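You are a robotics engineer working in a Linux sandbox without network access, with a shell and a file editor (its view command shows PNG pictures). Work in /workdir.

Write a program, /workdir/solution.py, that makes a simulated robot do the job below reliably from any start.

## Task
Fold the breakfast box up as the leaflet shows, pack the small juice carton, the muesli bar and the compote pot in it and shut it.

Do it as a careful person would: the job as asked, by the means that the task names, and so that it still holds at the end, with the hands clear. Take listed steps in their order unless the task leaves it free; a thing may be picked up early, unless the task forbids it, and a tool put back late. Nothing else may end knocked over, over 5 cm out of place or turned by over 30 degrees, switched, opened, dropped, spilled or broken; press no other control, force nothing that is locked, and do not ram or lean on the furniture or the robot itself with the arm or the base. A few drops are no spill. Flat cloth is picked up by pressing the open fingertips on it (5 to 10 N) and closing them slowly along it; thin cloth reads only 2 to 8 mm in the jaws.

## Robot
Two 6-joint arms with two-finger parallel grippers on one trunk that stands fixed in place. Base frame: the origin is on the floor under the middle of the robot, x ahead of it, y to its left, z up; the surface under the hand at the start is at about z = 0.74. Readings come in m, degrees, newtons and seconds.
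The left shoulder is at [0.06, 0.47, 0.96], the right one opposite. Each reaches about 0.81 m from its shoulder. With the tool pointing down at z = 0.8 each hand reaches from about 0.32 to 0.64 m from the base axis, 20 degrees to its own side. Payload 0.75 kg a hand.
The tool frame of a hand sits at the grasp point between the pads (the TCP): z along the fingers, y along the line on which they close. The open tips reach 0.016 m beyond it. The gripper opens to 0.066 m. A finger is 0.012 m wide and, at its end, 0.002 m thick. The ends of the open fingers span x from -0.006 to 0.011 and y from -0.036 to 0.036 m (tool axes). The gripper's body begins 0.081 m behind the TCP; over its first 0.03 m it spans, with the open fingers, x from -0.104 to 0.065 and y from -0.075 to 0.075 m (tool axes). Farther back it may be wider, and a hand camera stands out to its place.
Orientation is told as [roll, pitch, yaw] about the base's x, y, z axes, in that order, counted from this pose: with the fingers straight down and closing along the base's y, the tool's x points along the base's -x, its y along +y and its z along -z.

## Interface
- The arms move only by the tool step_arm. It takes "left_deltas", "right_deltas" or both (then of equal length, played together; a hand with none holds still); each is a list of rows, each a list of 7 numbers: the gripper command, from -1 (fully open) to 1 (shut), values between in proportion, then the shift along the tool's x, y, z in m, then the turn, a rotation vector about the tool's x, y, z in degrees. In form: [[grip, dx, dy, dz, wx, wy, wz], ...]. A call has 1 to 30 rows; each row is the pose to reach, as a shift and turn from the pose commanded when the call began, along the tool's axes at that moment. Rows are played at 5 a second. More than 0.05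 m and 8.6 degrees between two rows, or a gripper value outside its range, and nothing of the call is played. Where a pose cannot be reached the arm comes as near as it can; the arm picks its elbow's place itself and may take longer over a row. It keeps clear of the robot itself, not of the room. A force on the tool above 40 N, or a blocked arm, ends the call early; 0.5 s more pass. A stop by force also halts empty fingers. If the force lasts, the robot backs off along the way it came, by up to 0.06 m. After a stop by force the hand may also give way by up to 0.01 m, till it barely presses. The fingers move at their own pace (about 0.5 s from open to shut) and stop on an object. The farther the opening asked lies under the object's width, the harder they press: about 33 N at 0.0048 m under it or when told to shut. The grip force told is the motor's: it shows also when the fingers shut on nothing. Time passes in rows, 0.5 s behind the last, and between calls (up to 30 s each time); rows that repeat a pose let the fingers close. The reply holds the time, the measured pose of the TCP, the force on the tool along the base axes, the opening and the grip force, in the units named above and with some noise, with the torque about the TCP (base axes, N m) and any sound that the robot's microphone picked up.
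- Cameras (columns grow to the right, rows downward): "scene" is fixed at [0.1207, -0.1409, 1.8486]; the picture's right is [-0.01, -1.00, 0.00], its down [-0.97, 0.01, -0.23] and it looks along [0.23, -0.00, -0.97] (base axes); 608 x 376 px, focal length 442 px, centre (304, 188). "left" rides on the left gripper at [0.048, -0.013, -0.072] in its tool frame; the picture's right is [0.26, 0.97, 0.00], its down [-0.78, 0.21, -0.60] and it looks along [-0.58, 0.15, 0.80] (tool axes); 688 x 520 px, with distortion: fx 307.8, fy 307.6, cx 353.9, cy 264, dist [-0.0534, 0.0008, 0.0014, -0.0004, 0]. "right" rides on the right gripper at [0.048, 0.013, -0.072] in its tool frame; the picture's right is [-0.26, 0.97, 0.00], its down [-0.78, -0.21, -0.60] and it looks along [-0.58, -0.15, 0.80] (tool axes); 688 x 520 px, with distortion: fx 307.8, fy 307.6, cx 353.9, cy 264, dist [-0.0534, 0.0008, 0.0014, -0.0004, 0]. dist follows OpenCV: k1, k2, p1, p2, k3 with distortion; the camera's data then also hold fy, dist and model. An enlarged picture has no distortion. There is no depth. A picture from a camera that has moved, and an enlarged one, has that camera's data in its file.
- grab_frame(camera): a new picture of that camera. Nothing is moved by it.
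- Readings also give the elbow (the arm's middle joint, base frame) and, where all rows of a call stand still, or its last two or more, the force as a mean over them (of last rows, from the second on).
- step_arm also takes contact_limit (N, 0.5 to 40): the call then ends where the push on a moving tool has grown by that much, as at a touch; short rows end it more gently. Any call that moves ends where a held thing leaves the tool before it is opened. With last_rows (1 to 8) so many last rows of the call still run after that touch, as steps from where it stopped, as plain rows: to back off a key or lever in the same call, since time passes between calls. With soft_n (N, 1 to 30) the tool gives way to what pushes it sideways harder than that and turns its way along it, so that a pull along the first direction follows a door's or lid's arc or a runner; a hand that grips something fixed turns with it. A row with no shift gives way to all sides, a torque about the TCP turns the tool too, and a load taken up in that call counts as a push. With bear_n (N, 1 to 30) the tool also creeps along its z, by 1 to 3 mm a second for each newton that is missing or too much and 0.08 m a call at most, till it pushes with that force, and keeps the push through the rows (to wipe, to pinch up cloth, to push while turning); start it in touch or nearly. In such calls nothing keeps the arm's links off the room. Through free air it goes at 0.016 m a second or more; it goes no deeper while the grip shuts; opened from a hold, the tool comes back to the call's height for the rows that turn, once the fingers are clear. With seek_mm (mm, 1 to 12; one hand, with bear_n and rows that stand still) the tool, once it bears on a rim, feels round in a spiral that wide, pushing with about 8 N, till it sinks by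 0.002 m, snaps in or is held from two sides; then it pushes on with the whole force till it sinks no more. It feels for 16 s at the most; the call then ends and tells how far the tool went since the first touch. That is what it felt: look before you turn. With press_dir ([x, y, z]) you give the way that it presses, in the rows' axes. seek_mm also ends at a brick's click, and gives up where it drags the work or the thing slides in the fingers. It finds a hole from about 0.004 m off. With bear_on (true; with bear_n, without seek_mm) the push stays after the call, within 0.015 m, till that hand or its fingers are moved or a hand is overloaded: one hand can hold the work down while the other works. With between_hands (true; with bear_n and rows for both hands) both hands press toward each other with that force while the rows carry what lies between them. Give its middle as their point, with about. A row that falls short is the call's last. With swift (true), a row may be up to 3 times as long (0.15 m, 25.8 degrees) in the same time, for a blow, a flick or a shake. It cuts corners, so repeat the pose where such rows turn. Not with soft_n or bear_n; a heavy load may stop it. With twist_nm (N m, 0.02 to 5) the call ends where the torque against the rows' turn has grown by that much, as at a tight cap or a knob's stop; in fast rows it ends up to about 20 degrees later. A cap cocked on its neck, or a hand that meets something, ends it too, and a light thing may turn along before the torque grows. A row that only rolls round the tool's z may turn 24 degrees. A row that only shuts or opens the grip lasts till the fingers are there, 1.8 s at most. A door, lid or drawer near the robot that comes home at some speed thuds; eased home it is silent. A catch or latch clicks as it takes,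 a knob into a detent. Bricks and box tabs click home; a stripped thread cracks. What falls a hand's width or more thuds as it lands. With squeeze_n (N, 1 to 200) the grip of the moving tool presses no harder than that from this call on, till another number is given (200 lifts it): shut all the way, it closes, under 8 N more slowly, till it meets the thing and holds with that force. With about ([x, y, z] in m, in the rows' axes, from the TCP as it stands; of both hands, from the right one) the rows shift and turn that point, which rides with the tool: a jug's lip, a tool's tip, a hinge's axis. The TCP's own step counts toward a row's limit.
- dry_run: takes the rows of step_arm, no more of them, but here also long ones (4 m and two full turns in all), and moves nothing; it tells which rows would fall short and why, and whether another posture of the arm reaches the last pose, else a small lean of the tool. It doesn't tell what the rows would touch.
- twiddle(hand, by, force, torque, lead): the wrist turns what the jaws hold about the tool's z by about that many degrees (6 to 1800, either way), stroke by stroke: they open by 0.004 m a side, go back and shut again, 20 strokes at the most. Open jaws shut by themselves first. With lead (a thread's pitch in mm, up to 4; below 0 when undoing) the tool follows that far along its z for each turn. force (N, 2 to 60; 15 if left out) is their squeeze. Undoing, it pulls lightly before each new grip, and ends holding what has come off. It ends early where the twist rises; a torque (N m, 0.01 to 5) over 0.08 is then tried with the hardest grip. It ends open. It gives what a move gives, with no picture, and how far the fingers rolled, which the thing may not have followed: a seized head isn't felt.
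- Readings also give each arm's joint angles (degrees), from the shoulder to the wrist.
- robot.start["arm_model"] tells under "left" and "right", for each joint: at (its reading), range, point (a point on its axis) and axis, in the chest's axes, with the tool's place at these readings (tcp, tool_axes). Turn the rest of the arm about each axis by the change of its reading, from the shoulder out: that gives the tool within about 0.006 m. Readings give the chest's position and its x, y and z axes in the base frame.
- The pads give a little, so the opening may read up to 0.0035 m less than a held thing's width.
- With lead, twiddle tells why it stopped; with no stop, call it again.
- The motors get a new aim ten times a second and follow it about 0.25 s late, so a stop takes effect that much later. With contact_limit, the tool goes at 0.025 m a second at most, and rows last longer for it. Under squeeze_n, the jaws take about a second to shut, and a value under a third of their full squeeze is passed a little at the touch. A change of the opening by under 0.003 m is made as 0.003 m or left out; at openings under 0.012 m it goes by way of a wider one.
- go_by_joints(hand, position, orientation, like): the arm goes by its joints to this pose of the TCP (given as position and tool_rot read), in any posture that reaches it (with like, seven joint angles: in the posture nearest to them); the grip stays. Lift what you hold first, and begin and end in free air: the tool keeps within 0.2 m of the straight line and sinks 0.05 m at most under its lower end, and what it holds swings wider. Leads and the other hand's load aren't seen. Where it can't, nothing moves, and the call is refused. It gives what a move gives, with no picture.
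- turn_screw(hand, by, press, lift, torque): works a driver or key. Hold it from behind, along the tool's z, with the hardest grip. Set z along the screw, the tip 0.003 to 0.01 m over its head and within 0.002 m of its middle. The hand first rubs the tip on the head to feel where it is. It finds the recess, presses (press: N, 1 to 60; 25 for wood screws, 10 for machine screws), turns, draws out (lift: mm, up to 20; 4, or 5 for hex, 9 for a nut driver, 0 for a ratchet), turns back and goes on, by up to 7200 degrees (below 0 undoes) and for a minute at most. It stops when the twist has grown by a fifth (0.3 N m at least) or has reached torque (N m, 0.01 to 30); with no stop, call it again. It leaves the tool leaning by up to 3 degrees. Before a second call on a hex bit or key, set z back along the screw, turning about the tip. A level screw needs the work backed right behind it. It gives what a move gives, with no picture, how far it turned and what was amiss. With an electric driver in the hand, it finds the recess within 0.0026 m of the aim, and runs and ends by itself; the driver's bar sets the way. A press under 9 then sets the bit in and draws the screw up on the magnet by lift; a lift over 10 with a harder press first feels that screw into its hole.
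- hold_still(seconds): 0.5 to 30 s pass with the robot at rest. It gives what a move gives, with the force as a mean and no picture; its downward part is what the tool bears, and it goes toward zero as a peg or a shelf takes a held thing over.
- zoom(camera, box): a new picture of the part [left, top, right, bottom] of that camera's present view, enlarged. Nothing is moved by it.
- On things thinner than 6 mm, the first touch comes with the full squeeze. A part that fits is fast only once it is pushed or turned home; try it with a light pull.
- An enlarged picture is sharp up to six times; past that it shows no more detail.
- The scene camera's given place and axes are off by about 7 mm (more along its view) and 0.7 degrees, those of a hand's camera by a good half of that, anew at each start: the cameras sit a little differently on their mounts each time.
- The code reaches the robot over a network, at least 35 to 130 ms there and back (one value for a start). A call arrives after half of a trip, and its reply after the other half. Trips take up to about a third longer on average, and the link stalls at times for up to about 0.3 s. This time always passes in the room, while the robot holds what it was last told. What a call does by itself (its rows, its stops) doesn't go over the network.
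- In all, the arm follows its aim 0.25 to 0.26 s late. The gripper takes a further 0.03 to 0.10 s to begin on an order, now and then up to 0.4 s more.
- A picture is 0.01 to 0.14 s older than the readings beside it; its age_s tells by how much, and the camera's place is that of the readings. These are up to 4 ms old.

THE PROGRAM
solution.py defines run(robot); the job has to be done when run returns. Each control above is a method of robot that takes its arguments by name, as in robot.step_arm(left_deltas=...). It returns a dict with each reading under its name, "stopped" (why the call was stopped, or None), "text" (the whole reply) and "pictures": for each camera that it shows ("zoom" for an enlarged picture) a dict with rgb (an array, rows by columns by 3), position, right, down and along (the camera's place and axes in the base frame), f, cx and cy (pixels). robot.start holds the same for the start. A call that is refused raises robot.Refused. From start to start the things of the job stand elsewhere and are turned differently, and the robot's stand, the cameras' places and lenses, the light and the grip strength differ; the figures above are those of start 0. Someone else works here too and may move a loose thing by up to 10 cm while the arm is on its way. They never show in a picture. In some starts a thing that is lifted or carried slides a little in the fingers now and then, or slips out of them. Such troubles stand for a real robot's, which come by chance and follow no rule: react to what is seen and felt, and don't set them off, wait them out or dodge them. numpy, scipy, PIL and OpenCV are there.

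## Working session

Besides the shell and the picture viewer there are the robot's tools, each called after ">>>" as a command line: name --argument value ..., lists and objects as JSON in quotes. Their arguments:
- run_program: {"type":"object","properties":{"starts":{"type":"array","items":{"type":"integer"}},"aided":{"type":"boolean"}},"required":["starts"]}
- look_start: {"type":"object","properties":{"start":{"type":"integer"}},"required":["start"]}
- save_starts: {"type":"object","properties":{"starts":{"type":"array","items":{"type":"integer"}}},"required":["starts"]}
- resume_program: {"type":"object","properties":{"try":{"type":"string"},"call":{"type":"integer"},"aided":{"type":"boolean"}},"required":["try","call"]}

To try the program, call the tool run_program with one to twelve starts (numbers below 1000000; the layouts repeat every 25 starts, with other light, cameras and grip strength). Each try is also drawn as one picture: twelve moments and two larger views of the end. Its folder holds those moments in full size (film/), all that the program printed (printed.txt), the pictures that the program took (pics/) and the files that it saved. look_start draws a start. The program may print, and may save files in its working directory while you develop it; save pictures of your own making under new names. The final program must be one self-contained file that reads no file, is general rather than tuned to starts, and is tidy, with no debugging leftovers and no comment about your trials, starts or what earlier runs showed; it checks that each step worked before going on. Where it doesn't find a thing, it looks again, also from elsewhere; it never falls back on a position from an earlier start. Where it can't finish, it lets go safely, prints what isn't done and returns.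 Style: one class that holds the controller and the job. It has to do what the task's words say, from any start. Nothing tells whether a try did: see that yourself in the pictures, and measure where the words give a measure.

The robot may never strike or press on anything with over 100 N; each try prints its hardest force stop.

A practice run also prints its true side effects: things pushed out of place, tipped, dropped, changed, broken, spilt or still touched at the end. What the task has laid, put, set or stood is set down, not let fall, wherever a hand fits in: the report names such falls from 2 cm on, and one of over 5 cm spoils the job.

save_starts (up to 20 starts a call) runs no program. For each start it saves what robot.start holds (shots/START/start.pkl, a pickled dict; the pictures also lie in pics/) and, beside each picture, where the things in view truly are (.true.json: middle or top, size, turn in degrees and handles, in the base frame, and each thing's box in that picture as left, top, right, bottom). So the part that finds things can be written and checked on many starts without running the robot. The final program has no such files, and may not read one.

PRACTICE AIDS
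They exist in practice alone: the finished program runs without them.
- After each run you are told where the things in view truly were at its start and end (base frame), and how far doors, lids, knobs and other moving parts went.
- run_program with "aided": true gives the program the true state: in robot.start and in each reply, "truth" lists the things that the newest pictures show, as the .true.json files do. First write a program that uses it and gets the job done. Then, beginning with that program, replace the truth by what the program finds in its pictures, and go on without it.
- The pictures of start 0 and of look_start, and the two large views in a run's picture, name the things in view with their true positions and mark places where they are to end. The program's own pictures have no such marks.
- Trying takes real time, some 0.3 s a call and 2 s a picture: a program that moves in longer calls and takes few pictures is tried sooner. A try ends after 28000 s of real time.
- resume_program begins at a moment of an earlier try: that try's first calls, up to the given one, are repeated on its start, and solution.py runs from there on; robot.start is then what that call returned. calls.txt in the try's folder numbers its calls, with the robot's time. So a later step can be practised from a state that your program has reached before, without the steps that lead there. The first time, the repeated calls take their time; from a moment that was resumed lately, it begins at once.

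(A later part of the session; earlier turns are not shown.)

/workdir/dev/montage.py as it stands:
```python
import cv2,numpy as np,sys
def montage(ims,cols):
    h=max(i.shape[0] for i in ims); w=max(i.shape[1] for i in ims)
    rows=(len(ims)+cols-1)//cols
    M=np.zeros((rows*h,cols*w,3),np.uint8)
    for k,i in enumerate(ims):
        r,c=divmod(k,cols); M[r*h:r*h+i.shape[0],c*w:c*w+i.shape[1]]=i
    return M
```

```bash
cd /workdir; python3 -c "import mujoco; print(mujoco.__version__)"; cat > dev/base.py <<'E'
import time
import numpy as np
from scipy.spatial.transform import Rotation as Rot

DOWN = np.diag([-1.0, 1.0, -1.0])
def rpy_to_R(rpy): return Rot.from_euler('xyz', rpy, degrees=True).as_matrix() @ DOWN
def R_to_rpy(R): return Rot.from_matrix(R @ DOWN).as_euler('xyz', degrees=True)
def rv(v): return Rot.from_rotvec(v, degrees=True).as_matrix()
def logR(R): return Rot.from_matrix(R).as_rotvec(degrees=True)
np.set_printoptions(precision=4, suppress=True, linewidth=200)

class Bot:
    def __init__(s, robot):
        s.r = robot; s.last = robot.start
        s.cmd = {h: s.meas(h) for h in ('left', 'right')}
        s.grip = {h: 1 - 2 * min(s.last[h + '_width'] / 0.066, 1) for h in ('left', 'right')}
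    def meas(s, h):
        return np.array(s.last[h + '_position']), rpy_to_R(s.last[h + '_tool_rot'])
    def rows(s, h, poses, grips):
        p0, R0 = s.cmd[h]
        return [[float(g)] + [float(v) for v in (p - p0) @ R0] + [float(v) for v in logR(R0.T @ R)] for (p, R), g in zip(poses, grips)]
    def play(s, paths, **kw):
        n = max(len(v) for v in paths.values())
        paths = {h: v + [v[-1]] * (n - len(v)) for h, v in paths.items()}
        for i in range(0, n, 30):
            a = {h + '_deltas': s.rows(h, [x[:2] for x in v[i:i + 30]], [x[2] for x in v[i:i + 30]]) for h, v in paths.items()}
            s.last = s.r.step_arm(**a, **kw)
            for h, v in paths.items():
                s.cmd[h] = v[i:i + 30][-1][:2]; s.grip[h] = v[i:i + 30][-1][2]
            if s.last['stopped']:
                print('STOPPED', s.last['stopped'])
                for h in paths: s.cmd[h] = s.meas(h)
                break
        return s.last
    def line(s, h, p, R=None, g=None, step=0.03, ang=7.0, n=None, start=None):
        p0, R0 = start or s.cmd[h]
        p = np.array(p, float); R = R0 if R is None else R
        w = logR(R0.T @ R)
        n = n or max(1, int(np.ceil(max(np.linalg.norm(p - p0) / step, np.linalg.norm(w) / ang))))
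        g = s.grip[h] if g is None else g
        return [(p0 + (p - p0) * k / n, R0 @ rv(w * k / n), g) for k in range(1, n + 1)]
    def move(s, h, p, R=None, g=None, step=0.03, ang=7.0, hold=0, **kw):
        path = s.line(h, p, R, g, step, ang)
        return s.play({h: path + [path[-1]] * hold}, **kw)
    def report(s, h, tag=''):
        p, R = s.meas(h); pc, Rc = s.cmd[h]
        print(tag, h, 't', s.last['time'], 'p', p, 'err mm', np.round((p - pc) * 1000, 1), 'rot err', np.round(logR(R @ Rc.T), 1), 'F', s.last[h + '_wrist_force'], 'q', s.last[h + '_joint angles'], 'w', s.last[h + '_width'])
E
cat > solution.py <<'E'
import sys,os; sys.path.insert(0,'/workdir/dev')
print(os.getcwd(), os.path.exists('/workdir/dev/base.py'))
from base import *
def run(robot):
    b=Bot(robot)
    t=time.time()
    r=b.move('left',[0.35,0.25,0.95],rpy_to_R([0,0,0])); b.report('left'); print(time.time()-t, r.keys(), type(r['pictures']), r['pictures'].keys()); print(r['text'])
    t=time.time()
    r=b.move('left',[0.35,0.15,0.85],rpy_to_R([0,0,0])); b.report('left'); print(time.time()-t)
    r=b.move('left',[0.35,0.15,0.85],rpy_to_R([0,0,0]),hold=4); b.report('left'); print(time.time()-t)
    r=b.move('left',[0.35,0.15,0.80],rpy_to_R([0,0,0]),hold=4); b.report('left'); print(time.time()-t)
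    for k in range(8):
        r=b.move('left',[0.35,0.15,0.80+0.001*(k+1)]); b.report('left')
    for k in range(8):
        r=b.move('left',[0.35,0.15+0.001*(k+1),0.808]); b.report('left')
    print(time.time()-t)
    t=time.time(); r=robot.grab_frame(camera='left'); print(time.time()-t, r.keys(), r['text'])
    t=time.time(); r=robot.hold_still(seconds=0.5); print(time.time()-t, r.keys(), r['text'])
    r=robot.dry_run(left_deltas=[[-1,0,-0.4,0,0,0,0]]); print(r)
    r=b.move('left',[0.35,0.15,0.80],g=1,hold=4); b.report('left')
    r=robot.grab_frame(camera='left')
    r=robot.zoom(camera='left',box=[300,160,420,280]); print(r['text'])
E
```

```text
3.10.0
```

>>> run_program --starts '[0]'

```text
start 0: the program ran to its end; ended at 24 s after 26 calls; force stops 0; side effects: none; picture: runs/004_start0/film.png
truly, at the start (base frame, m): breakfast box middle [0.292, -0.204, 0.741], turned -116.0 degrees; small juice carton middle [0.383, -0.514, 0.756], turned -114.0 degrees; breakfast box inside top [0.295, -0.206, 0.742], turned -116.0 degrees; muesli bar middle [0.317, 0.365, 0.749], turned -145.0 degrees; compote pot middle [0.611, -0.245, 0.757], turned 164.0 degrees; breakfast box left front ear middle [0.272, -0.05, 0.741], turned to -0.0 degrees (shut 90.0, open 0.0); breakfast box left wall top middle [0.365, -0.055, 0.741], turned to 0.0 degrees (shut 90.0, open 0.0); breakfast box left inner wall middle [0.379, -0.027, 0.741], turned to 0.0 degrees (shut 90.0, open 0.0); breakfast box left outer wall middle [0.351, -0.083, 0.741], turned to 0.0 degrees (shut 90.0, open 0.0); breakfast box front wall middle [0.214, -0.165, 0.741], turned to 0.0 degrees (shut 90.0, open 0.0); breakfast box left back ear middle [0.426, -0.126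, 0.741], turned to 0.0 degrees (shut 90.0, open 0.0); breakfast box right lid wing middle [0.397, -0.389, 0.741], turned to 0.0 degrees (shut 90.0, open 0.0); breakfast box right back ear middle [0.312, -0.358, 0.741], turned to 0.0 degrees (shut 90.0, open 0.0); breakfast box right inner wall middle [0.204, -0.381, 0.741], turned to 0.0 degrees (shut 90.0, open 0.0); breakfast box right wall top middle [0.218, -0.353, 0.741], turned to 0.0 degrees (shut 90.0, open 0.0); breakfast box right outer wall middle [0.232, -0.325, 0.741], turned to 0.0 degrees (shut 90.0, open 0.0)
truly, at the end (base frame, m): breakfast box middle [0.292, -0.204, 0.741], turned -116.0 degrees; small juice carton middle [0.383, -0.514, 0.756], turned -114.0 degrees; breakfast box inside top [0.295, -0.206, 0.742], turned -116.0 degrees; muesli bar middle [0.317, 0.365, 0.749], turned -145.0 degrees; compote pot middle [0.611, -0.245, 0.757], turned 164.0 degrees; breakfast box left inner wall middle [0.379, -0.027, 0.741], turned to 0.0 degrees (shut 90.0, open 0.0); breakfast box left wall top middle [0.365, -0.055, 0.741], turned to 0.0 degrees (shut 90.0, open 0.0); breakfast box left front ear middle [0.272, -0.05, 0.741], turned to -0.0 degrees (shut 90.0, open 0.0); breakfast box left outer wall middle [0.351, -0.083, 0.741], turned to 0.0 degrees (shut 90.0, open 0.0); breakfast box right lid wing middle [0.397, -0.389, 0.741], turned to 0.0 degrees (shut 90.0, open 0.0); breakfast box right back ear middle [0.312, -0.358, 0.741], turned to 0.0 degrees (shut 90.0, open 0.0); breakfast box left back ear middle [0.426, -0.126, 0.741], turned to 0.0 degrees (shut 90.0, open 0.0); breakfast box right inner wall middle [0.204, -0.381, 0.741], turned to 0.0 degrees (shut 90.0, open 0.0);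 breakfast box right wall top middle [0.218, -0.353, 0.741], turned to 0.0 degrees (shut 90.0, open 0.0); breakfast box right outer wall middle [0.232, -0.325, 0.741], turned to 0.0 degrees (shut 90.0, open 0.0); leaflet middle [0.659, 0.068, 0.873], turned -85.0 degrees
truly, parts that move: breakfast box left front ear turns from 90 (shut) to 0 (open) degrees: -0 at the start, -0 to -0 on the way, -0 at the end; breakfast box left wall top turns from 90 (shut) to 0 (open) degrees: 0 at the start, 0 to 0 on the way, 0 at the end; breakfast box left inner wall turns from 90 (shut) to 0 (open) degrees: 0 at the start, 0 to 0 on the way, 0 at the end; breakfast box left outer wall turns from 90 (shut) to 0 (open) degrees: 0 at the start, 0 to 0 on the way, 0 at the end; breakfast box front wall turns from 90 (shut) to 0 (open) degrees: 0 at the start, 0 to 0 on the way, 0 at the end; breakfast box left back ear turns from 90 (shut) to 0 (open) degrees: 0 at the start, 0 to 0 on the way, 0 at the end; breakfast box right lid wing turns from 90 (shut) to 0 (open) degrees: 0 at the start, 0 to 0 on the way, 0 at the end; breakfast box right back ear turns from 90 (shut) to 0 (open) degrees: 0 at the start, 0 to 0 on the way, 0 at the end
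0.0659
 left t 18.0 p [0.3474 0.1528 0.8036] err mm [-2.6 -2.2 -4.4] rot err [0.1 0.6 0.3] F [6.9, -9.3, -3.2] q [47.7, 29.0, 0.0, 100.3, 0.5, 51.2, 47.6] w 0.0659
 left t 18.8 p [0.3475 0.154  0.803 ] err mm [-2.5 -2.  -5. ] rot err [0.2 0.6 0.3] F [8.3, -8.9, -5.3] q [47.5, 29.0, 0.0, 100.4, 0.5, 51.2, 47.5] w 0.0659
 left t 19.6 p [0.3479 0.1553 0.8023] err mm [-2.1 -1.7 -5.7] rot err [0.2 0.6 0.3] F [8.5, -9.8, -5.1] q [47.4, 29.0, 0.0, 100.7, 0.5, 51.0, 47.3] w 0.0659
 left t 20.4 p [0.347  0.1567 0.8021] err mm [-3.  -1.3 -5.9] rot err [0.2 0.6 0.3] F [8.5, -8.9, -5.5] q [47.3, 28.8, 0.0, 101.1, 0.5, 50.7, 47.3] w 0.0659
12.626616477966309
0.6890203952789307 dict_keys(['stopped', 'text', 'taken', 'pictures']) taken
0.6994125843048096 dict_keys(['stopped', 'text', 'time', 'left_position', 'left_tool_rot', 'left_wrist_force', 'left_mean force', 'left_torque', 'left_width', 'left_grasp_force', 'left_joint angles', 'left_elbow', 'right_position', 'right_tool_rot', 'right_wrist_force', 'right_mean force', 'right_torque', 'right_width', 'right_grasp_force', 'right_joint angles', 'right_elbow', 'chest position', 'chest axes', 'pictures']) time: 21.6
left_position: [0.3471, 0.1567, 0.8023]
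left_tool_rot: [0.2, 0.6, 0.3]
left_wrist_force: [7.7, -8.1, -6.2]
left_mean force: [7.21, -8.27, -5.44]
left_torque: [0.03, 0.06, 0.06]
left_width: 0.0659
left_grasp_force: 0.0
left_joint angles: [47.3, 28.8, 0.0, 101.1, 0.5, 50.7, 47.2]
left_elbow: [0.1929, 0.3249, 1.1941]
right_position: [0.3489, -0.4431, 1.0031]
right_tool_rot: [-0.1, 0.8, 0.1]
right_wrist_force: [2.6, -0.1, 2.1]
right_mean force: [2.32, -0.17, 1.79]
right_torque: [0.06, 0.32, 0.0]
right_width: 0.0659
right_grasp_force: 0.0
right_joint angles: [5.3, -11.3, 0.0, 113.4, 0.0, 78.7, 5.2]
right_elbow: [0.0601, -0.4699, 1.266]
chest position: [0.0002, -0.0001, 0.96]
chest axes: [[1.0, 0.0, 0.0], [0.0, 1.0, 0.0], [0.0, 0.0, 1.0]]
{'stopped': None, 'text': 'left hand would fall short: row 1 (row 1: joint 2 at its end (1 is at the shoulder); short by 0.185 m and 0.0 degrees; no clear posture reaches the last pose from here)', 'left hand would fall short': 'row 1 (row 1: joint 2 at its end (1 is at the shoulder); short by 0.185 m and 0.0 degrees; no clear posture reaches the last pose from here)', 'pictures': {}}
 left t 23.3 p [0.3479 0.1505 0.8029] err mm [-2.1  0.5  2.9] rot err [-0.6  0.1  0.3] F [-6.5, 7.2, 3.1] q [47.7, 29.0, 0.0, 100.6, 0.7, 50.1, 47.5] w 0.0
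4.26 times; it has an f, cx and cy of its own
```

```bash
cd /workdir; cut -c1-260 runs/004_start0/printed.txt | grep -v '^right_\|^left_\|^chest' | head -28; ls runs/004_start0/pics | tr '\n' ' '
```

```text
/workdir/runs/004_start0 True
 left t 2.6 p [0.3501 0.2488 0.9462] err mm [ 0.1 -1.2 -3.8] rot err [-0.1  0.5  0.3] F [8.9, -7.0, -0.2] q [37.1, 5.2, 0.0, 105.8, 0.5, 69.4, 37.2] w 0.0659
1.8410892486572266 dict_keys(['stopped', 'text', 'time', 'left_position', 'left_tool_rot', 'left_wrist_force', 'left_torque', 'left_width', 'left_grasp_force', 'left_joint angles', 'left_elbow', 'right_position', 'right_tool_rot', 'right_wrist_force', 'right_t
time: 2.6
left joints allow a turn about the tool's z of: [210.0, -130.0]
 left t 4.2 p [0.3471 0.1523 0.8526] err mm [-2.9  2.3  2.6] rot err [-0.4  0.2  0.2] F [-5.8, 6.4, 1.5] q [47.7, 23.4, 0.0, 98.7, 0.5, 57.8, 47.6] w 0.0659
1.1131811141967773
 left t 5.8 p [0.3478 0.1515 0.852 ] err mm [-2.2  1.5  2. ] rot err [-0.4  0.1  0.2] F [-5.6, 7.1, 2.5] q [47.7, 23.6, 0.0, 98.6, 0.5, 57.7, 47.7] w 0.0659
2.2029683589935303
 left t 7.6 p [0.3512 0.1468 0.8061] err mm [ 1.2 -3.2  6.1] rot err [-0.9 -0.4  0.3] F [1.8, -1.4, 4.3] q [47.8, 29.0, 0.0, 99.7, 0.5, 50.4, 47.7] w 0.0659
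3.547077178955078
 left t 8.4 p [0.3512 0.1469 0.806 ] err mm [ 1.2 -3.1  5. ] rot err [-0.9 -0.4  0.3] F [-1.1, 2.0, 3.3] q [47.8, 29.0, 0.0, 99.7, 0.5, 50.4, 47.7] w 0.0659
 left t 9.2 p [0.3511 0.1469 0.806 ] err mm [ 1.1 -3.1  4. ] rot err [-0.9 -0.4  0.3] F [-0.3, 2.1, 1.2] q [47.8, 29.0, 0.0, 99.7, 0.5, 50.4, 47.7] w 0.0659
 left t 10.0 p [0.3508 0.1472 0.806 ] err mm [ 0.8 -2.8  3. ] rot err [-0.8 -0.3  0.3] F [-0.6, 1.3, 1.3] q [47.8, 29.0, 0.0, 99.7, 0.5, 50.5, 47.7] w 0.0659
 left t 10.8 p [0.3506 0.1475 0.806 ] err mm [ 0.6 -2.5  2. ] rot err [-0.8 -0.2  0.3] F [1.3, -1.7, -0.2] q [47.8, 29.0, 0.0, 99.7, 0.5, 50.6, 47.7] w 0.0659
 left t 11.6 p [0.3503 0.1477 0.806 ] err mm [ 0.3 -2.3  1. ] rot err [-0.7 -0.2  0.3] F [2.8, -1.5, 0.0] q [47.8, 29.0, 0.0, 99.7, 0.5, 50.7, 47.7] w 0.0659
 left t 12.4 p [0.3499 0.1483 0.806 ] err mm [-0.1 -1.7  0. ] rot err [-0.5 -0.   0.3] F [1.1, -1.2, -1.3] q [47.8, 29.0, 0.0, 99.7, 0.5, 50.9, 47.7] w 0.0659
 left t 13.2 p [0.3495 0.1488 0.806 ] err mm [-0.5 -1.2 -1. ] rot err [-0.4  0.1  0.3] F [0.4, -1.5, -2.6] q [47.8, 29.0, 0.0, 99.7, 0.5, 51.1, 47.7] w 0.0659
 left t 14.0 p [0.349  0.149  0.8059] err mm [-1.  -1.  -2.1] rot err [-0.3  0.2  0.3] F [2.0, -1.8, -3.4] q [47.8, 29.0, 0.0, 99.7, 0.5, 51.2, 47.7] w 0.0659
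 left t 14.8 p [0.3488 0.1492 0.8059] err mm [-1.2 -1.8 -2.1] rot err [-0.2  0.2  0.3] F [3.9, -4.7, -2.8] q [47.8, 29.0, 0.0, 99.7, 0.5, 51.3, 47.7] w 0.0659
 left t 15.6 p [0.3484 0.1496 0.8057] err mm [-1.6 -2.4 -2.3] rot err [-0.2  0.3  0.3] F [5.9, -6.6, -3.2] q [47.8, 29.0, 0.0, 99.8, 0.5, 51.3, 47.7] w 0.0659
 left t 16.4 p [0.3483 0.1509 0.8049] err mm [-1.7 -2.1 -3.1] rot err [-0.   0.4  0.3] F [6.9, -7.4, -3.3] q [47.7, 29.0, 0.0, 99.9, 0.5, 51.3, 47.6] w 0.0659
 left t 17.2 p [0.3479 0.1518 0.8043] err mm [-2.1 -2.2 -3.7] rot err [-0.   0.5  0.2] F [6.9, -8.0, -3.6] q [47.7, 29.0, 0.0, 100.1, 0.5, 51.2, 47.6] w 0.0659
 left t 18.0 p [0.3474 0.1528 0.8036] err mm [-2.6 -2.2 -4.4] rot err [0.1 0.6 0.3] F [6.9, -9.3, -3.2] q [47.7, 29.0, 0.0, 100.3, 0.5, 51.2, 47.6] w 0.0659
 left t 18.8 p [0.3475 0.154  0.803 ] err mm [-2.5 -2.  -5. ] rot err [0.2 0.6 0.3] F [8.3, -8.9, -5.3] q [47.5, 29.0, 0.0, 100.4, 0.5, 51.2, 47.5] w 0.0659
 left t 19.6 p [0.3479 0.1553 0.8023] err mm [-2.1 -1.7 -5.7] rot err [0.2 0.6 0.3] F [8.5, -9.8, -5.1] q [47.4, 29.0, 0.0, 100.7, 0.5, 51.0, 47.3] w 0.0659
 left t 20.4 p [0.347  0.1567 0.8021] err mm [-3.  -1.3 -5.9] rot err [0.2 0.6 0.3] F [8.5, -8.9, -5.5] q [47.3, 28.8, 0.0, 101.1, 0.5, 50.7, 47.3] w 0.0659
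12.626616477966309
000_left.json 000_left.png 000_right.json 000_right.png 000_scene.json 000_scene.png 024_left.json 024_left.png 029_left.json 029_left.png 030_zoom.json 030_zoom.png 
```

View /workdir/runs/004_start0/pics/029_left.png

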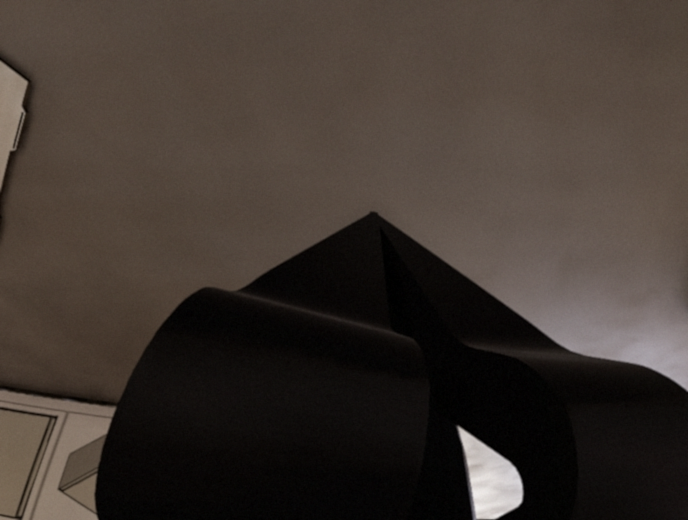

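```bash
cd /workdir; cat runs/004_start0/calls.txt | tail -8; cat > solution.py <<'E'
import sys,os,pickle; sys.path.insert(0,'/workdir/dev')
from base import *
def run(robot):
    b=Bot(robot)
    b.move('left',[0.40,0.12,0.90],rpy_to_R([0,0,0]))
    b.move('right',[0.40,-0.16,0.95],rpy_to_R([50,0,0]))
    def shots(tag):
        b.report('left',tag); b.report('right')
        r=robot.grab_frame(camera='right')
        r=robot.grab_frame(camera='scene')
    shots('a')
    b.move('right',[0.40,-0.10,0.92],rpy_to_R([70,0,0]))
    shots('b')
    b.move('left',[0.40,0.12,0.90],rpy_to_R([0,0,-90]))
    shots('c')
    b.move('left',[0.40,0.12,0.90],g=1,hold=3)
    shots('d')
E
```

```text
19 19.6 s step_arm
20 20.4 s step_arm
21 20.5 s grab_frame
22 21.6 s hold_still
23 21.7 s dry_run
24 23.3 s step_arm
25 23.4 s grab_frame
26 23.5 s zoom
```

>>> run_program --starts '[23]'

```text
start 23: the program ran to its end; ended at 12 s after 13 calls; force stops 0; side effects: none; picture: runs/005_start23/film.png
truly, at the start (base frame, m): breakfast box middle [0.289, -0.022, 0.741], turned -90.0 degrees; small juice carton middle [0.425, -0.41, 0.756], turned -33.0 degrees; breakfast box inside top [0.293, -0.022, 0.742], turned -90.0 degrees; muesli bar middle [0.421, 0.18, 0.749], turned 179.0 degrees; compote pot middle [0.422, -0.3, 0.757], turned 109.0 degrees; breakfast box left back ear middle [0.375, 0.107, 0.741], turned to 0.0 degrees (shut 90.0, open 0.0); breakfast box left outer wall middle [0.289, 0.113, 0.741], turned to 0.0 degrees (shut 90.0, open 0.0); breakfast box left wall top middle [0.29, 0.145, 0.741], turned to 0.0 degrees (shut 90.0, open 0.0); breakfast box back wall middle [0.376, -0.022, 0.741], turned to -0.0 degrees (shut 90.0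, open 0.0); breakfast box left inner wall middle [0.29, 0.175, 0.741], turned to 0.0 degrees (shut 90.0, open 0.0); breakfast box left lid wing middle [0.465, 0.096, 0.741], turned to 0.0 degrees (shut 90.0, open 0.0); breakfast box left front ear middle [0.203, 0.108, 0.741], turned to -0.0 degrees (shut 90.0, open 0.0); breakfast box lid middle [0.462, -0.023, 0.741], turned to -0.0 degrees (shut 90.0, open 0.0); breakfast box front wall middle [0.201, -0.021, 0.741], turned to 0.0 degrees (shut 90.0, open 0.0); breakfast box tuck flap middle [0.546, -0.023, 0.741], turned to -0.0 degrees (shut 90.0, open 0.0); breakfast box right back ear middle [0.374, -0.152, 0.741], turned to 0.0 degrees (shut 90.0, open 0.0)
truly, at the end (base frame, m): breakfast box middle [0.289, -0.022, 0.741], turned -90.0 degrees; small juice carton middle [0.425, -0.41, 0.756], turned -33.0 degrees; breakfast box inside top [0.293, -0.022, 0.742], turned -90.0 degrees; muesli bar middle [0.421, 0.18, 0.749], turned 179.0 degrees; compote pot middle [0.422, -0.3, 0.757], turned 109.0 degrees; breakfast box left back ear middle [0.375, 0.107, 0.741], turned to 0.0 degrees (shut 90.0, open 0.0); breakfast box left lid wing middle [0.465, 0.096, 0.741], turned to 0.0 degrees (shut 90.0, open 0.0); breakfast box right back ear middle [0.374, -0.152, 0.741], turned to 0.0 degrees (shut 90.0, open 0.0); breakfast box left outer wall middle [0.289, 0.113, 0.741], turned to 0.0 degrees (shut 90.0, open 0.0); breakfast box back wall middle [0.376, -0.022, 0.741], turned to -0.0 degrees (shut 90.0, open 0.0); breakfast box left wall top middle [0.29, 0.145, 0.741], turned to 0.0 degrees (shut 90.0, open 0.0); breakfast box right lid wing middle [0.464, -0.142, 0.741], turned to 0.0 degrees (shut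 90.0, open 0.0); breakfast box left inner wall middle [0.29, 0.175, 0.741], turned to 0.0 degrees (shut 90.0, open 0.0); breakfast box lid middle [0.462, -0.023, 0.741], turned to -0.0 degrees (shut 90.0, open 0.0); breakfast box right outer wall middle [0.288, -0.157, 0.741], turned to 0.0 degrees (shut 90.0, open 0.0); breakfast box right wall top middle [0.287, -0.188, 0.741], turned to 0.0 degrees (shut 90.0, open 0.0)
truly, parts that move: breakfast box left back ear turns from 90 (shut) to 0 (open) degrees: 0 at the start, 0 to 0 on the way, 0 at the end; breakfast box left outer wall turns from 90 (shut) to 0 (open) degrees: 0 at the start, 0 to 0 on the way, 0 at the end; breakfast box left wall top turns from 90 (shut) to 0 (open) degrees: 0 at the start, 0 to 0 on the way, 0 at the end; breakfast box back wall turns from 90 (shut) to 0 (open) degrees: -0 at the start, -0 to -0 on the way, -0 at the end; breakfast box left inner wall turns from 90 (shut) to 0 (open) degrees: 0 at the start, 0 to 0 on the way, 0 at the end; breakfast box left lid wing turns from 90 (shut) to 0 (open) degrees: 0 at the start, 0 to 0 on the way, 0 at the end; breakfast box left front ear turns from 90 (shut) to 0 (open) degrees: -0 at the start, -0 to -0 on the way, -0 at the end; breakfast box lid turns from 90 (shut) to 0 (open) degrees: -0 at the start, -0 to -0 on the way, -0 at the end
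a left t 3.9 p [0.3996 0.1217 0.9049] err mm [-0.4  1.7  4.9] rot err [-0.3 -0.3  0.3] F [2.4, -1.6, 2.6] q [45.7, 29.1, 0.0, 78.0, 0.0, 72.5, 46.0] w 0.0659
 right t 3.9 p [ 0.4012 -0.1609  0.955 ] err mm [ 1.2 -0.9  5. ] rot err [-0.2 -0.7  0.1] F [1.6, 0.5, 3.4] q [24.7, 11.7, 0.0, 110.0, 61.3, 51.9, -13.2] w 0.0659
b left t 5.5 p [0.3996 0.1217 0.9049] err mm [-0.4  1.7  4.9] rot err [-0.3 -0.3  0.3] F [3.5, -3.4, 3.0] q [45.7, 29.1, 0.0, 78.0, 0.0, 72.5, 46.0] w 0.0659
 right t 5.5 p [ 0.4024 -0.1003  0.9223] err mm [ 2.4 -0.3  2.3] rot err [-0.4 -0.9  0.1] F [1.4, 0.6, 3.5] q [28.1, 24.6, 0.0, 111.5, 95.4, 55.9, -43.5] w 0.0659
c left t 9.1 p [0.3995 0.1202 0.9026] err mm [-0.5  0.2  2.6] rot err [-0.3 -0.2  0.4] F [-3.2, 3.5, 0.7] q [45.9, 29.6, 0.0, 77.7, 0.0, 72.4, -43.8] w 0.0659
 right t 9.1 p [ 0.403  -0.1     0.9229] err mm [3.  0.  2.9] rot err [-0.2 -0.8 -0.2] F [0.8, 1.3, 4.2] q [28.1, 24.7, 0.0, 111.5, 95.8, 56.0, -43.5] w 0.0659
d left t 11.3 p [0.3995 0.1202 0.9026] err mm [-0.5  0.2  2.6] rot err [-0.3 -0.2  0.2] F [-1.8, 3.7, 0.9] q [45.9, 29.6, 0.0, 77.7, 0.0, 72.4, -44.0] w 0.0
 right t 11.3 p [ 0.403  -0.1     0.9229] err mm [3.  0.  2.9] rot err [-0.2 -0.8 -0.2] F [0.8, 1.6, 4.5] q [28.1, 24.7, 0.0, 111.5, 95.8, 56.0, -43.5] w 0.0659
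```

```bash
cd /workdir; cat > dev/show.py <<'E'
#!/usr/bin/env python3
# usage: show.py run pattern [cols] [scale] [gamma] [first] [last] -> dev/a.png
import sys,glob,os; sys.path.insert(0,'/workdir/dev')
from montage import *
run=sorted(glob.glob(f'/workdir/runs/*{sys.argv[1]}*'))[-1] if sys.argv[1]!='last' else sorted(glob.glob('/workdir/runs/*'),key=lambda p:int(os.path.basename(p).split('_')[0]))[-1]
pat=sys.argv[2]; cols=int(sys.argv[3]) if len(sys.argv)>3 else 3; sc=float(sys.argv[4]) if len(sys.argv)>4 else 1; g=float(sys.argv[5]) if len(sys.argv)>5 else 0.7
fs=[]
for p in pat.split(','): fs+=glob.glob(f'{run}/pics/*{p}*.png')
fs=sorted(set(f for f in fs if not os.path.basename(f).startswith('000')),key=lambda p:int(os.path.basename(p).split('_')[0]))
a=int(sys.argv[6]) if len(sys.argv)>6 else 0; z=int(sys.argv[7]) if len(sys.argv)>7 else None
fs=fs[a:z]; ims=[]
for f in fs:
    i=cv2.imread(f); i=(255*(i/255.)**g).astype(np.uint8); i=cv2.resize(i,None,fx=sc,fy=sc,interpolation=cv2.INTER_AREA)
    cv2.putText(i,os.path.basename(f)[:-4],(3,14),0,0.5,(0,255,255),1); ims.append(i)
cv2.imwrite('/workdir/dev/a.png',montage(ims,cols)); print(run,len(ims))
E
chmod +x dev/show.py; dev/show.py last right 2 1 0.5
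```

```text
/workdir/runs/005_start23 4
```

View /workdir/dev/a.png

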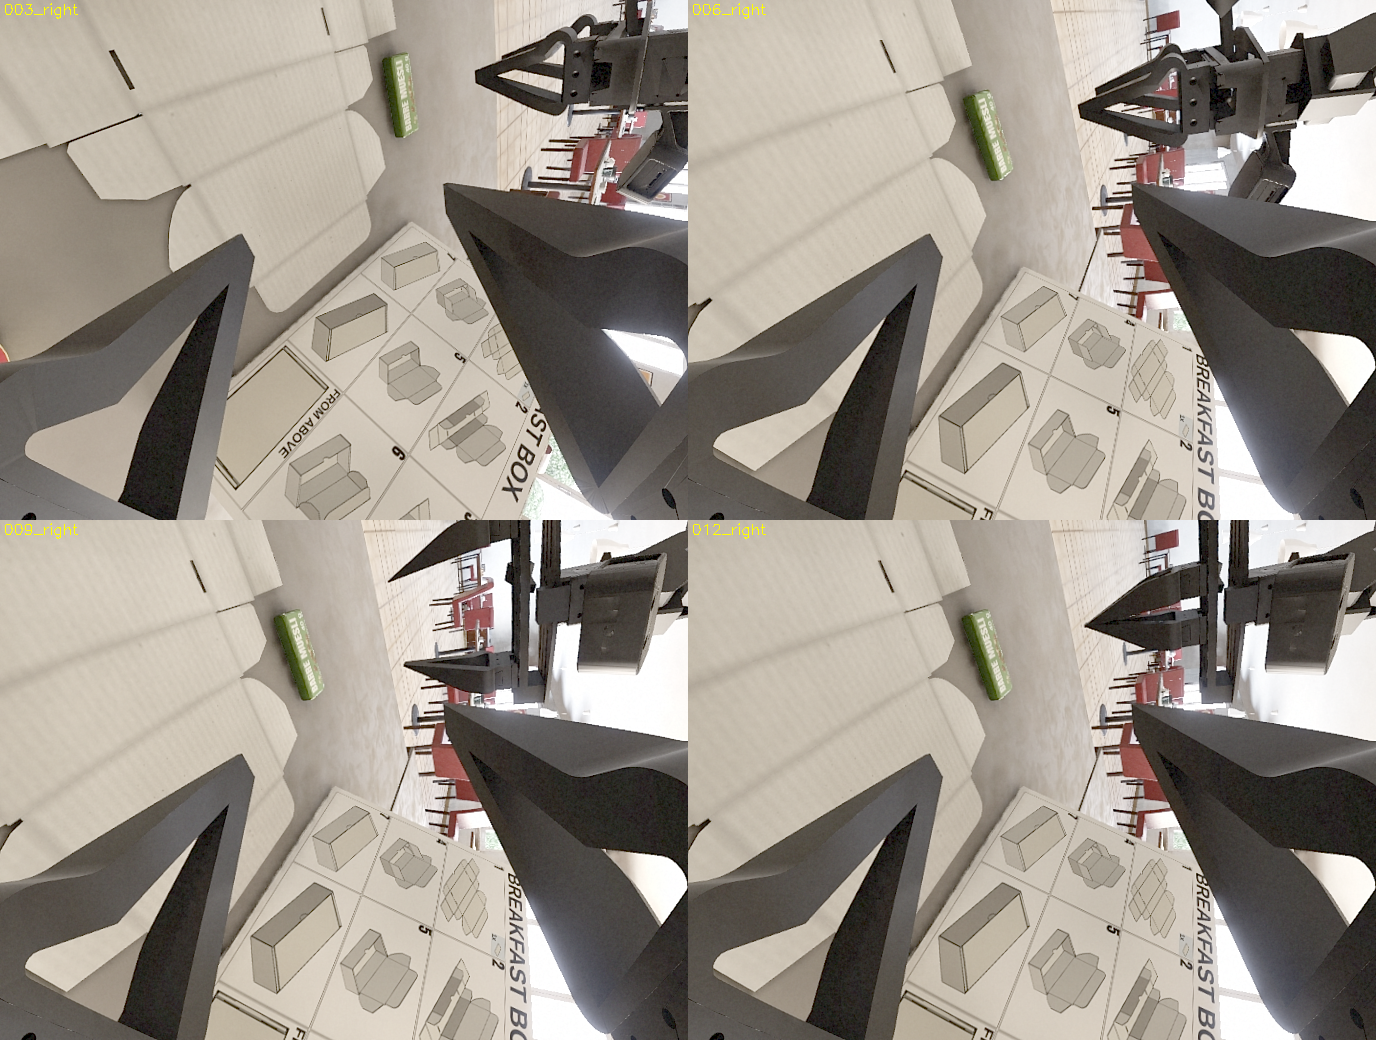

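```bash
cd /workdir; cat >> dev/base.py <<'E'

def project(c, P):
    A = np.array([c['right'], c['down'], c['along']]); q = (np.atleast_2d(P) - c['position']) @ A.T
    x, y = q[:, 0] / q[:, 2], q[:, 1] / q[:, 2]
    if c.get('dist') is not None:
        k1, k2, p1, p2, k3 = c['dist']; r = x * x + y * y; k = 1 + k1 * r + k2 * r * r + k3 * r ** 3
        x, y = x * k + 2 * p1 * x * y + p2 * (r + 2 * x * x), y * k + p1 * (r + 2 * y * y) + 2 * p2 * x * y
    return np.c_[c['f'] * x + c['cx'], c.get('fy', c['f']) * y + c['cy']]
def zoom_at(robot, c, name, P, half):
    u, v = project(c, P)[0]; H, W = c['rgb'].shape[:2]
    hw, hh = half, half * H / W
    u = np.clip(u, hw, W - hw); v = np.clip(v, hh, H - hh)
    return robot.zoom(camera=name, box=[int(u - hw), int(v - hh), int(u + hw), int(v + hh)])
E
cat > solution.py <<'E'
import sys,os,pickle; sys.path.insert(0,'/workdir/dev')
from base import *
def run(robot):
    b=Bot(robot)
    b.move('left',[0.36,0.14,0.90],rpy_to_R([0,0,0]))
    # right camera level with the left fingers, looking along +y
    b.move('right',[0.33,-0.12,0.94],rpy_to_R([80,0,0]))
    log=[]
    def shots(tag):
        c=robot.grab_frame(camera='right')['pictures']['right']
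        p,R=b.meas('left'); print(c['position'])
        z=zoom_at(robot,c,'right',p-R[:,2]*0.05,130)['pictures']['zoom']
        log.append((p,R,z))
    shots('a')
    b.move('left',[0.36,0.14,0.90],rpy_to_R([0,0,90]))
    shots('c')
    b.move('left',[0.36,0.14,0.90],g=1,hold=3)
    shots('d')
    b.move('left',[0.36,0.14,0.90],rpy_to_R([0,0,0]))
    shots('e')
    pickle.dump(log,open('log.pkl','wb'))
E
```

```text
(no output)
```

>>> run_program --starts '[23]'

```text
start 23: the program ran to its end; ended at 14 s after 13 calls; force stops 0; side effects: none; picture: runs/006_start23/film.png
truly, at the start (base frame, m): breakfast box middle [0.289, -0.022, 0.741], turned -90.0 degrees; small juice carton middle [0.425, -0.41, 0.756], turned -33.0 degrees; breakfast box inside top [0.293, -0.022, 0.742], turned -90.0 degrees; muesli bar middle [0.421, 0.18, 0.749], turned 179.0 degrees; compote pot middle [0.422, -0.3, 0.757], turned 109.0 degrees; breakfast box left back ear middle [0.375, 0.107, 0.741], turned to 0.0 degrees (shut 90.0, open 0.0); breakfast box left outer wall middle [0.289, 0.113, 0.741], turned to 0.0 degrees (shut 90.0, open 0.0); breakfast box left wall top middle [0.29, 0.145, 0.741], turned to 0.0 degrees (shut 90.0, open 0.0); breakfast box back wall middle [0.376, -0.022, 0.741], turned to -0.0 degrees (shut 90.0, open 0.0); breakfast box left inner wall middle [0.29, 0.175, 0.741], turned to 0.0 degrees (shut 90.0, open 0.0); breakfast box left lid wing middle [0.465, 0.096, 0.741], turned to 0.0 degrees (shut 90.0, open 0.0); breakfast box left front ear middle [0.203, 0.108, 0.741], turned to -0.0 degrees (shut 90.0, open 0.0); breakfast box lid middle [0.462, -0.023, 0.741], turned to -0.0 degrees (shut 90.0, open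 0.0); breakfast box front wall middle [0.201, -0.021, 0.741], turned to 0.0 degrees (shut 90.0, open 0.0); breakfast box tuck flap middle [0.546, -0.023, 0.741], turned to -0.0 degrees (shut 90.0, open 0.0); breakfast box right back ear middle [0.374, -0.152, 0.741], turned to 0.0 degrees (shut 90.0, open 0.0)
truly, at the end (base frame, m): breakfast box middle [0.289, -0.022, 0.741], turned -90.0 degrees; small juice carton middle [0.425, -0.41, 0.756], turned -33.0 degrees; breakfast box inside top [0.293, -0.022, 0.742], turned -90.0 degrees; muesli bar middle [0.421, 0.18, 0.749], turned 179.0 degrees; compote pot middle [0.422, -0.3, 0.757], turned 109.0 degrees; breakfast box left back ear middle [0.375, 0.107, 0.741], turned to 0.0 degrees (shut 90.0, open 0.0); breakfast box left wall top middle [0.29, 0.145, 0.741], turned to 0.0 degrees (shut 90.0, open 0.0); breakfast box left outer wall middle [0.289, 0.113, 0.741], turned to 0.0 degrees (shut 90.0, open 0.0); breakfast box left inner wall middle [0.29, 0.175, 0.741], turned to 0.0 degrees (shut 90.0, open 0.0); breakfast box left lid wing middle [0.465, 0.096, 0.741], turned to 0.0 degrees (shut 90.0, open 0.0); breakfast box right outer wall middle [0.288, -0.157, 0.741], turned to 0.0 degrees (shut 90.0, open 0.0); breakfast box right back ear middle [0.374, -0.152, 0.741], turned to 0.0 degrees (shut 90.0, open 0.0); breakfast box right wall top middle [0.287, -0.188, 0.741], turned to 0.0 degrees (shut 90.0, open 0.0); breakfast box left front ear middle [0.203, 0.108, 0.741], turned to -0.0 degrees (shut 90.0, open 0.0); breakfast box back wall middle [0.376, -0.022, 0.741], turned to -0.0 degrees (shut 90.0, open 0.0); breakfast box right inner wall middle [0.287, -0.219, 0.741], turned to 0.0 degrees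 (shut 90.0, open 0.0)
truly, parts that move: breakfast box left back ear turns from 90 (shut) to 0 (open) degrees: 0 at the start, 0 to 0 on the way, 0 at the end; breakfast box left outer wall turns from 90 (shut) to 0 (open) degrees: 0 at the start, 0 to 0 on the way, 0 at the end; breakfast box left wall top turns from 90 (shut) to 0 (open) degrees: 0 at the start, 0 to 0 on the way, 0 at the end; breakfast box back wall turns from 90 (shut) to 0 (open) degrees: -0 at the start, -0 to -0 on the way, -0 at the end; breakfast box left inner wall turns from 90 (shut) to 0 (open) degrees: 0 at the start, 0 to 0 on the way, 0 at the end; breakfast box left lid wing turns from 90 (shut) to 0 (open) degrees: 0 at the start, 0 to 0 on the way, 0 at the end; breakfast box left front ear turns from 90 (shut) to 0 (open) degrees: -0 at the start, -0 to -0 on the way, -0 at the end; breakfast box lid turns from 90 (shut) to 0 (open) degrees: -0 at the start, -0 to -0 on the way, -0 at the end
[ 0.2824 -0.1887  0.9685]
[ 0.2825 -0.1886  0.9685]
[ 0.2825 -0.1886  0.9685]
[ 0.2825 -0.1886  0.9685]
```

```bash
cd /workdir; python3 - <<'E'
import sys,pickle,glob; sys.path.insert(0,'dev')
from base import *; from montage import *
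log=pickle.load(open(sorted(glob.glob('runs/*/log.pkl'))[-1],'rb'))
ims=[]
for k,(p,R,z) in enumerate(log):
    ax=0 if k in (0,3) else 1
    # resample on the tool plane; 4 px/mm
    s=np.arange(-0.115,0.085,0.00025); t=np.arange(-0.125,0.03,0.00025)
    S,T=np.meshgrid(s if ax==0 else s+0.015,t)
    off=R[:,1]*(-0.033 if k==0 else 0)
    P=p+off+S[...,None]*R[:,ax]+T[...,None]*R[:,2]
    uv=project(z,P.reshape(-1,3)).reshape(S.shape+(2,)).astype(np.float32)
    i=cv2.remap(z['rgb'][:,:,::-1].copy(),uv[...,0],uv[...,1],cv2.INTER_LINEAR); i=(255*(i/255.)**0.5).astype(np.uint8)
    for j in range(0,len(s)):
        v=S[0,j]*1000
        if abs(v-round(v/10)*10)<0.1: i[:,j]=i[:,j]//2+np.array([0,100,0],np.uint8); cv2.putText(i,str(int(round(v))),(j-10,10),0,0.35,(0,0,255))
    for j in range(0,len(t)):
        v=t[j]*1000
        if abs(v-round(v/10)*10)<0.1: i[j]=i[j]//2+np.array([0,100,0],np.uint8); cv2.putText(i,str(int(round(v))),(0,j),0,0.35,(0,0,255))
    ims.append(i)
cv2.imwrite('dev/a.png',montage(ims,2))
E
```

```text
(no output)
```

View /workdir/dev/a.png

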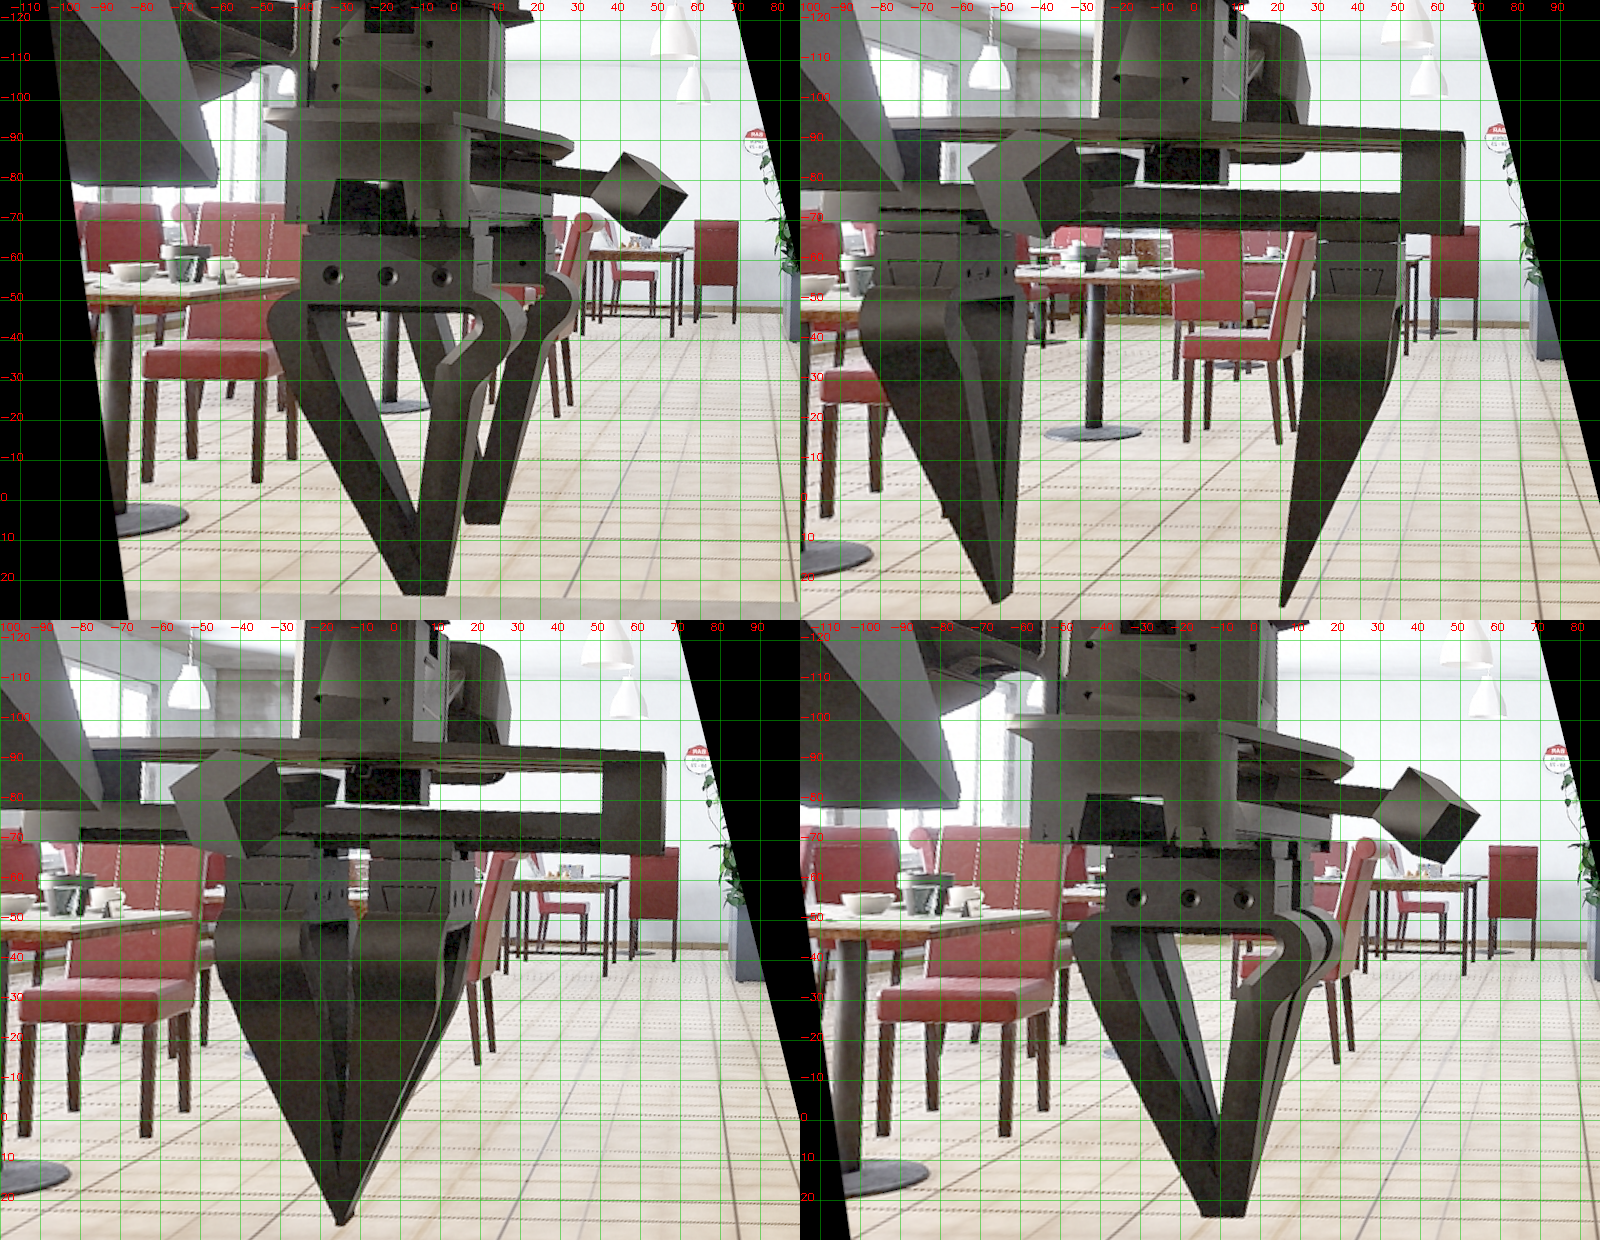

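```bash
cd /workdir; cat > solution.py <<'E'
import sys,os,pickle; sys.path.insert(0,'/workdir/dev')
from base import *
def run(robot):
    b=Bot(robot)
    b.move('left',[0.36,0.30,0.98],rpy_to_R([0,0,0]))
    b.move('right',[0.36,-0.62,0.98],rpy_to_R([0,0,0]))
    c=robot.grab_frame(camera='scene')['pictures']['scene']
    log=[c]
    for u in (240,290,340):
        for v in (112,150,188,222):
            log.append(robot.zoom(camera='scene',box=[u,v,u+101,v+62])['pictures']['zoom'])
    pickle.dump(log,open('log.pkl','wb'))
E
```

```text
(no output)
```

>>> run_program --starts '[0]'

```text
start 0: the program ran to its end; ended at 6 s after 15 calls; force stops 0; side effects: none; picture: runs/007_start0/film.png
truly, at the start (base frame, m): breakfast box middle [0.292, -0.204, 0.741], turned -116.0 degrees; small juice carton middle [0.383, -0.514, 0.756], turned -114.0 degrees; breakfast box inside top [0.295, -0.206, 0.742], turned -116.0 degrees; muesli bar middle [0.317, 0.365, 0.749], turned -145.0 degrees; compote pot middle [0.611, -0.245, 0.757], turned 164.0 degrees; breakfast box left front ear middle [0.272, -0.05, 0.741], turned to -0.0 degrees (shut 90.0, open 0.0); breakfast box left wall top middle [0.365, -0.055, 0.741], turned to 0.0 degrees (shut 90.0, open 0.0); breakfast box left inner wall middle [0.379, -0.027, 0.741], turned to 0.0 degrees (shut 90.0, open 0.0); breakfast box left outer wall middle [0.351, -0.083, 0.741], turned to 0.0 degrees (shut 90.0, open 0.0); breakfast box front wall middle [0.214, -0.165, 0.741], turned to 0.0 degrees (shut 90.0, open 0.0); breakfast box left back ear middle [0.426, -0.126, 0.741], turned to 0.0 degrees (shut 90.0, open 0.0); breakfast box right lid wing middle [0.397, -0.389, 0.741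], turned to 0.0 degrees (shut 90.0, open 0.0); breakfast box right back ear middle [0.312, -0.358, 0.741], turned to 0.0 degrees (shut 90.0, open 0.0); breakfast box right inner wall middle [0.204, -0.381, 0.741], turned to 0.0 degrees (shut 90.0, open 0.0); breakfast box right wall top middle [0.218, -0.353, 0.741], turned to 0.0 degrees (shut 90.0, open 0.0); breakfast box right outer wall middle [0.232, -0.325, 0.741], turned to 0.0 degrees (shut 90.0, open 0.0)
truly, at the end (base frame, m): breakfast box middle [0.292, -0.204, 0.741], turned -116.0 degrees; small juice carton middle [0.383, -0.514, 0.756], turned -114.0 degrees; breakfast box inside top [0.295, -0.206, 0.742], turned -116.0 degrees; muesli bar middle [0.317, 0.365, 0.749], turned -145.0 degrees; compote pot middle [0.611, -0.245, 0.757], turned 164.0 degrees; breakfast box right lid wing middle [0.397, -0.389, 0.741], turned to 0.0 degrees (shut 90.0, open 0.0); breakfast box right back ear middle [0.312, -0.358, 0.741], turned to 0.0 degrees (shut 90.0, open 0.0); breakfast box right inner wall middle [0.204, -0.381, 0.741], turned to 0.0 degrees (shut 90.0, open 0.0); breakfast box right wall top middle [0.218, -0.353, 0.741], turned to 0.0 degrees (shut 90.0, open 0.0); breakfast box right outer wall middle [0.232, -0.325, 0.741], turned to 0.0 degrees (shut 90.0, open 0.0); leaflet middle [0.659, 0.068, 0.873], turned -85.0 degrees; breakfast box left inner wall middle [0.379, -0.027, 0.741], turned to 0.0 degrees (shut 90.0, open 0.0); breakfast box tuck flap middle [0.522, -0.318, 0.741], turned to -0.0 degrees (shut 90.0, open 0.0); breakfast box lid middle [0.448, -0.281, 0.741], turned to -0.0 degrees (shut 90.0, open 0.0); breakfast box left wall top middle [0.365, -0.055, 0.741], turned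 to 0.0 degrees (shut 90.0, open 0.0); breakfast box left front ear middle [0.272, -0.05, 0.741], turned to -0.0 degrees (shut 90.0, open 0.0)
truly, parts that move: breakfast box left front ear turns from 90 (shut) to 0 (open) degrees: -0 at the start, -0 to -0 on the way, -0 at the end; breakfast box left wall top turns from 90 (shut) to 0 (open) degrees: 0 at the start, 0 to 0 on the way, 0 at the end; breakfast box left inner wall turns from 90 (shut) to 0 (open) degrees: 0 at the start, 0 to 0 on the way, 0 at the end; breakfast box left outer wall turns from 90 (shut) to 0 (open) degrees: 0 at the start, 0 to 0 on the way, 0 at the end; breakfast box front wall turns from 90 (shut) to 0 (open) degrees: 0 at the start, 0 to 0 on the way, 0 at the end; breakfast box left back ear turns from 90 (shut) to 0 (open) degrees: 0 at the start, 0 to 0 on the way, 0 at the end; breakfast box right lid wing turns from 90 (shut) to 0 (open) degrees: 0 at the start, 0 to 0 on the way, 0 at the end; breakfast box right back ear turns from 90 (shut) to 0 (open) degrees: 0 at the start, 0 to 0 on the way, 0 at the end
```

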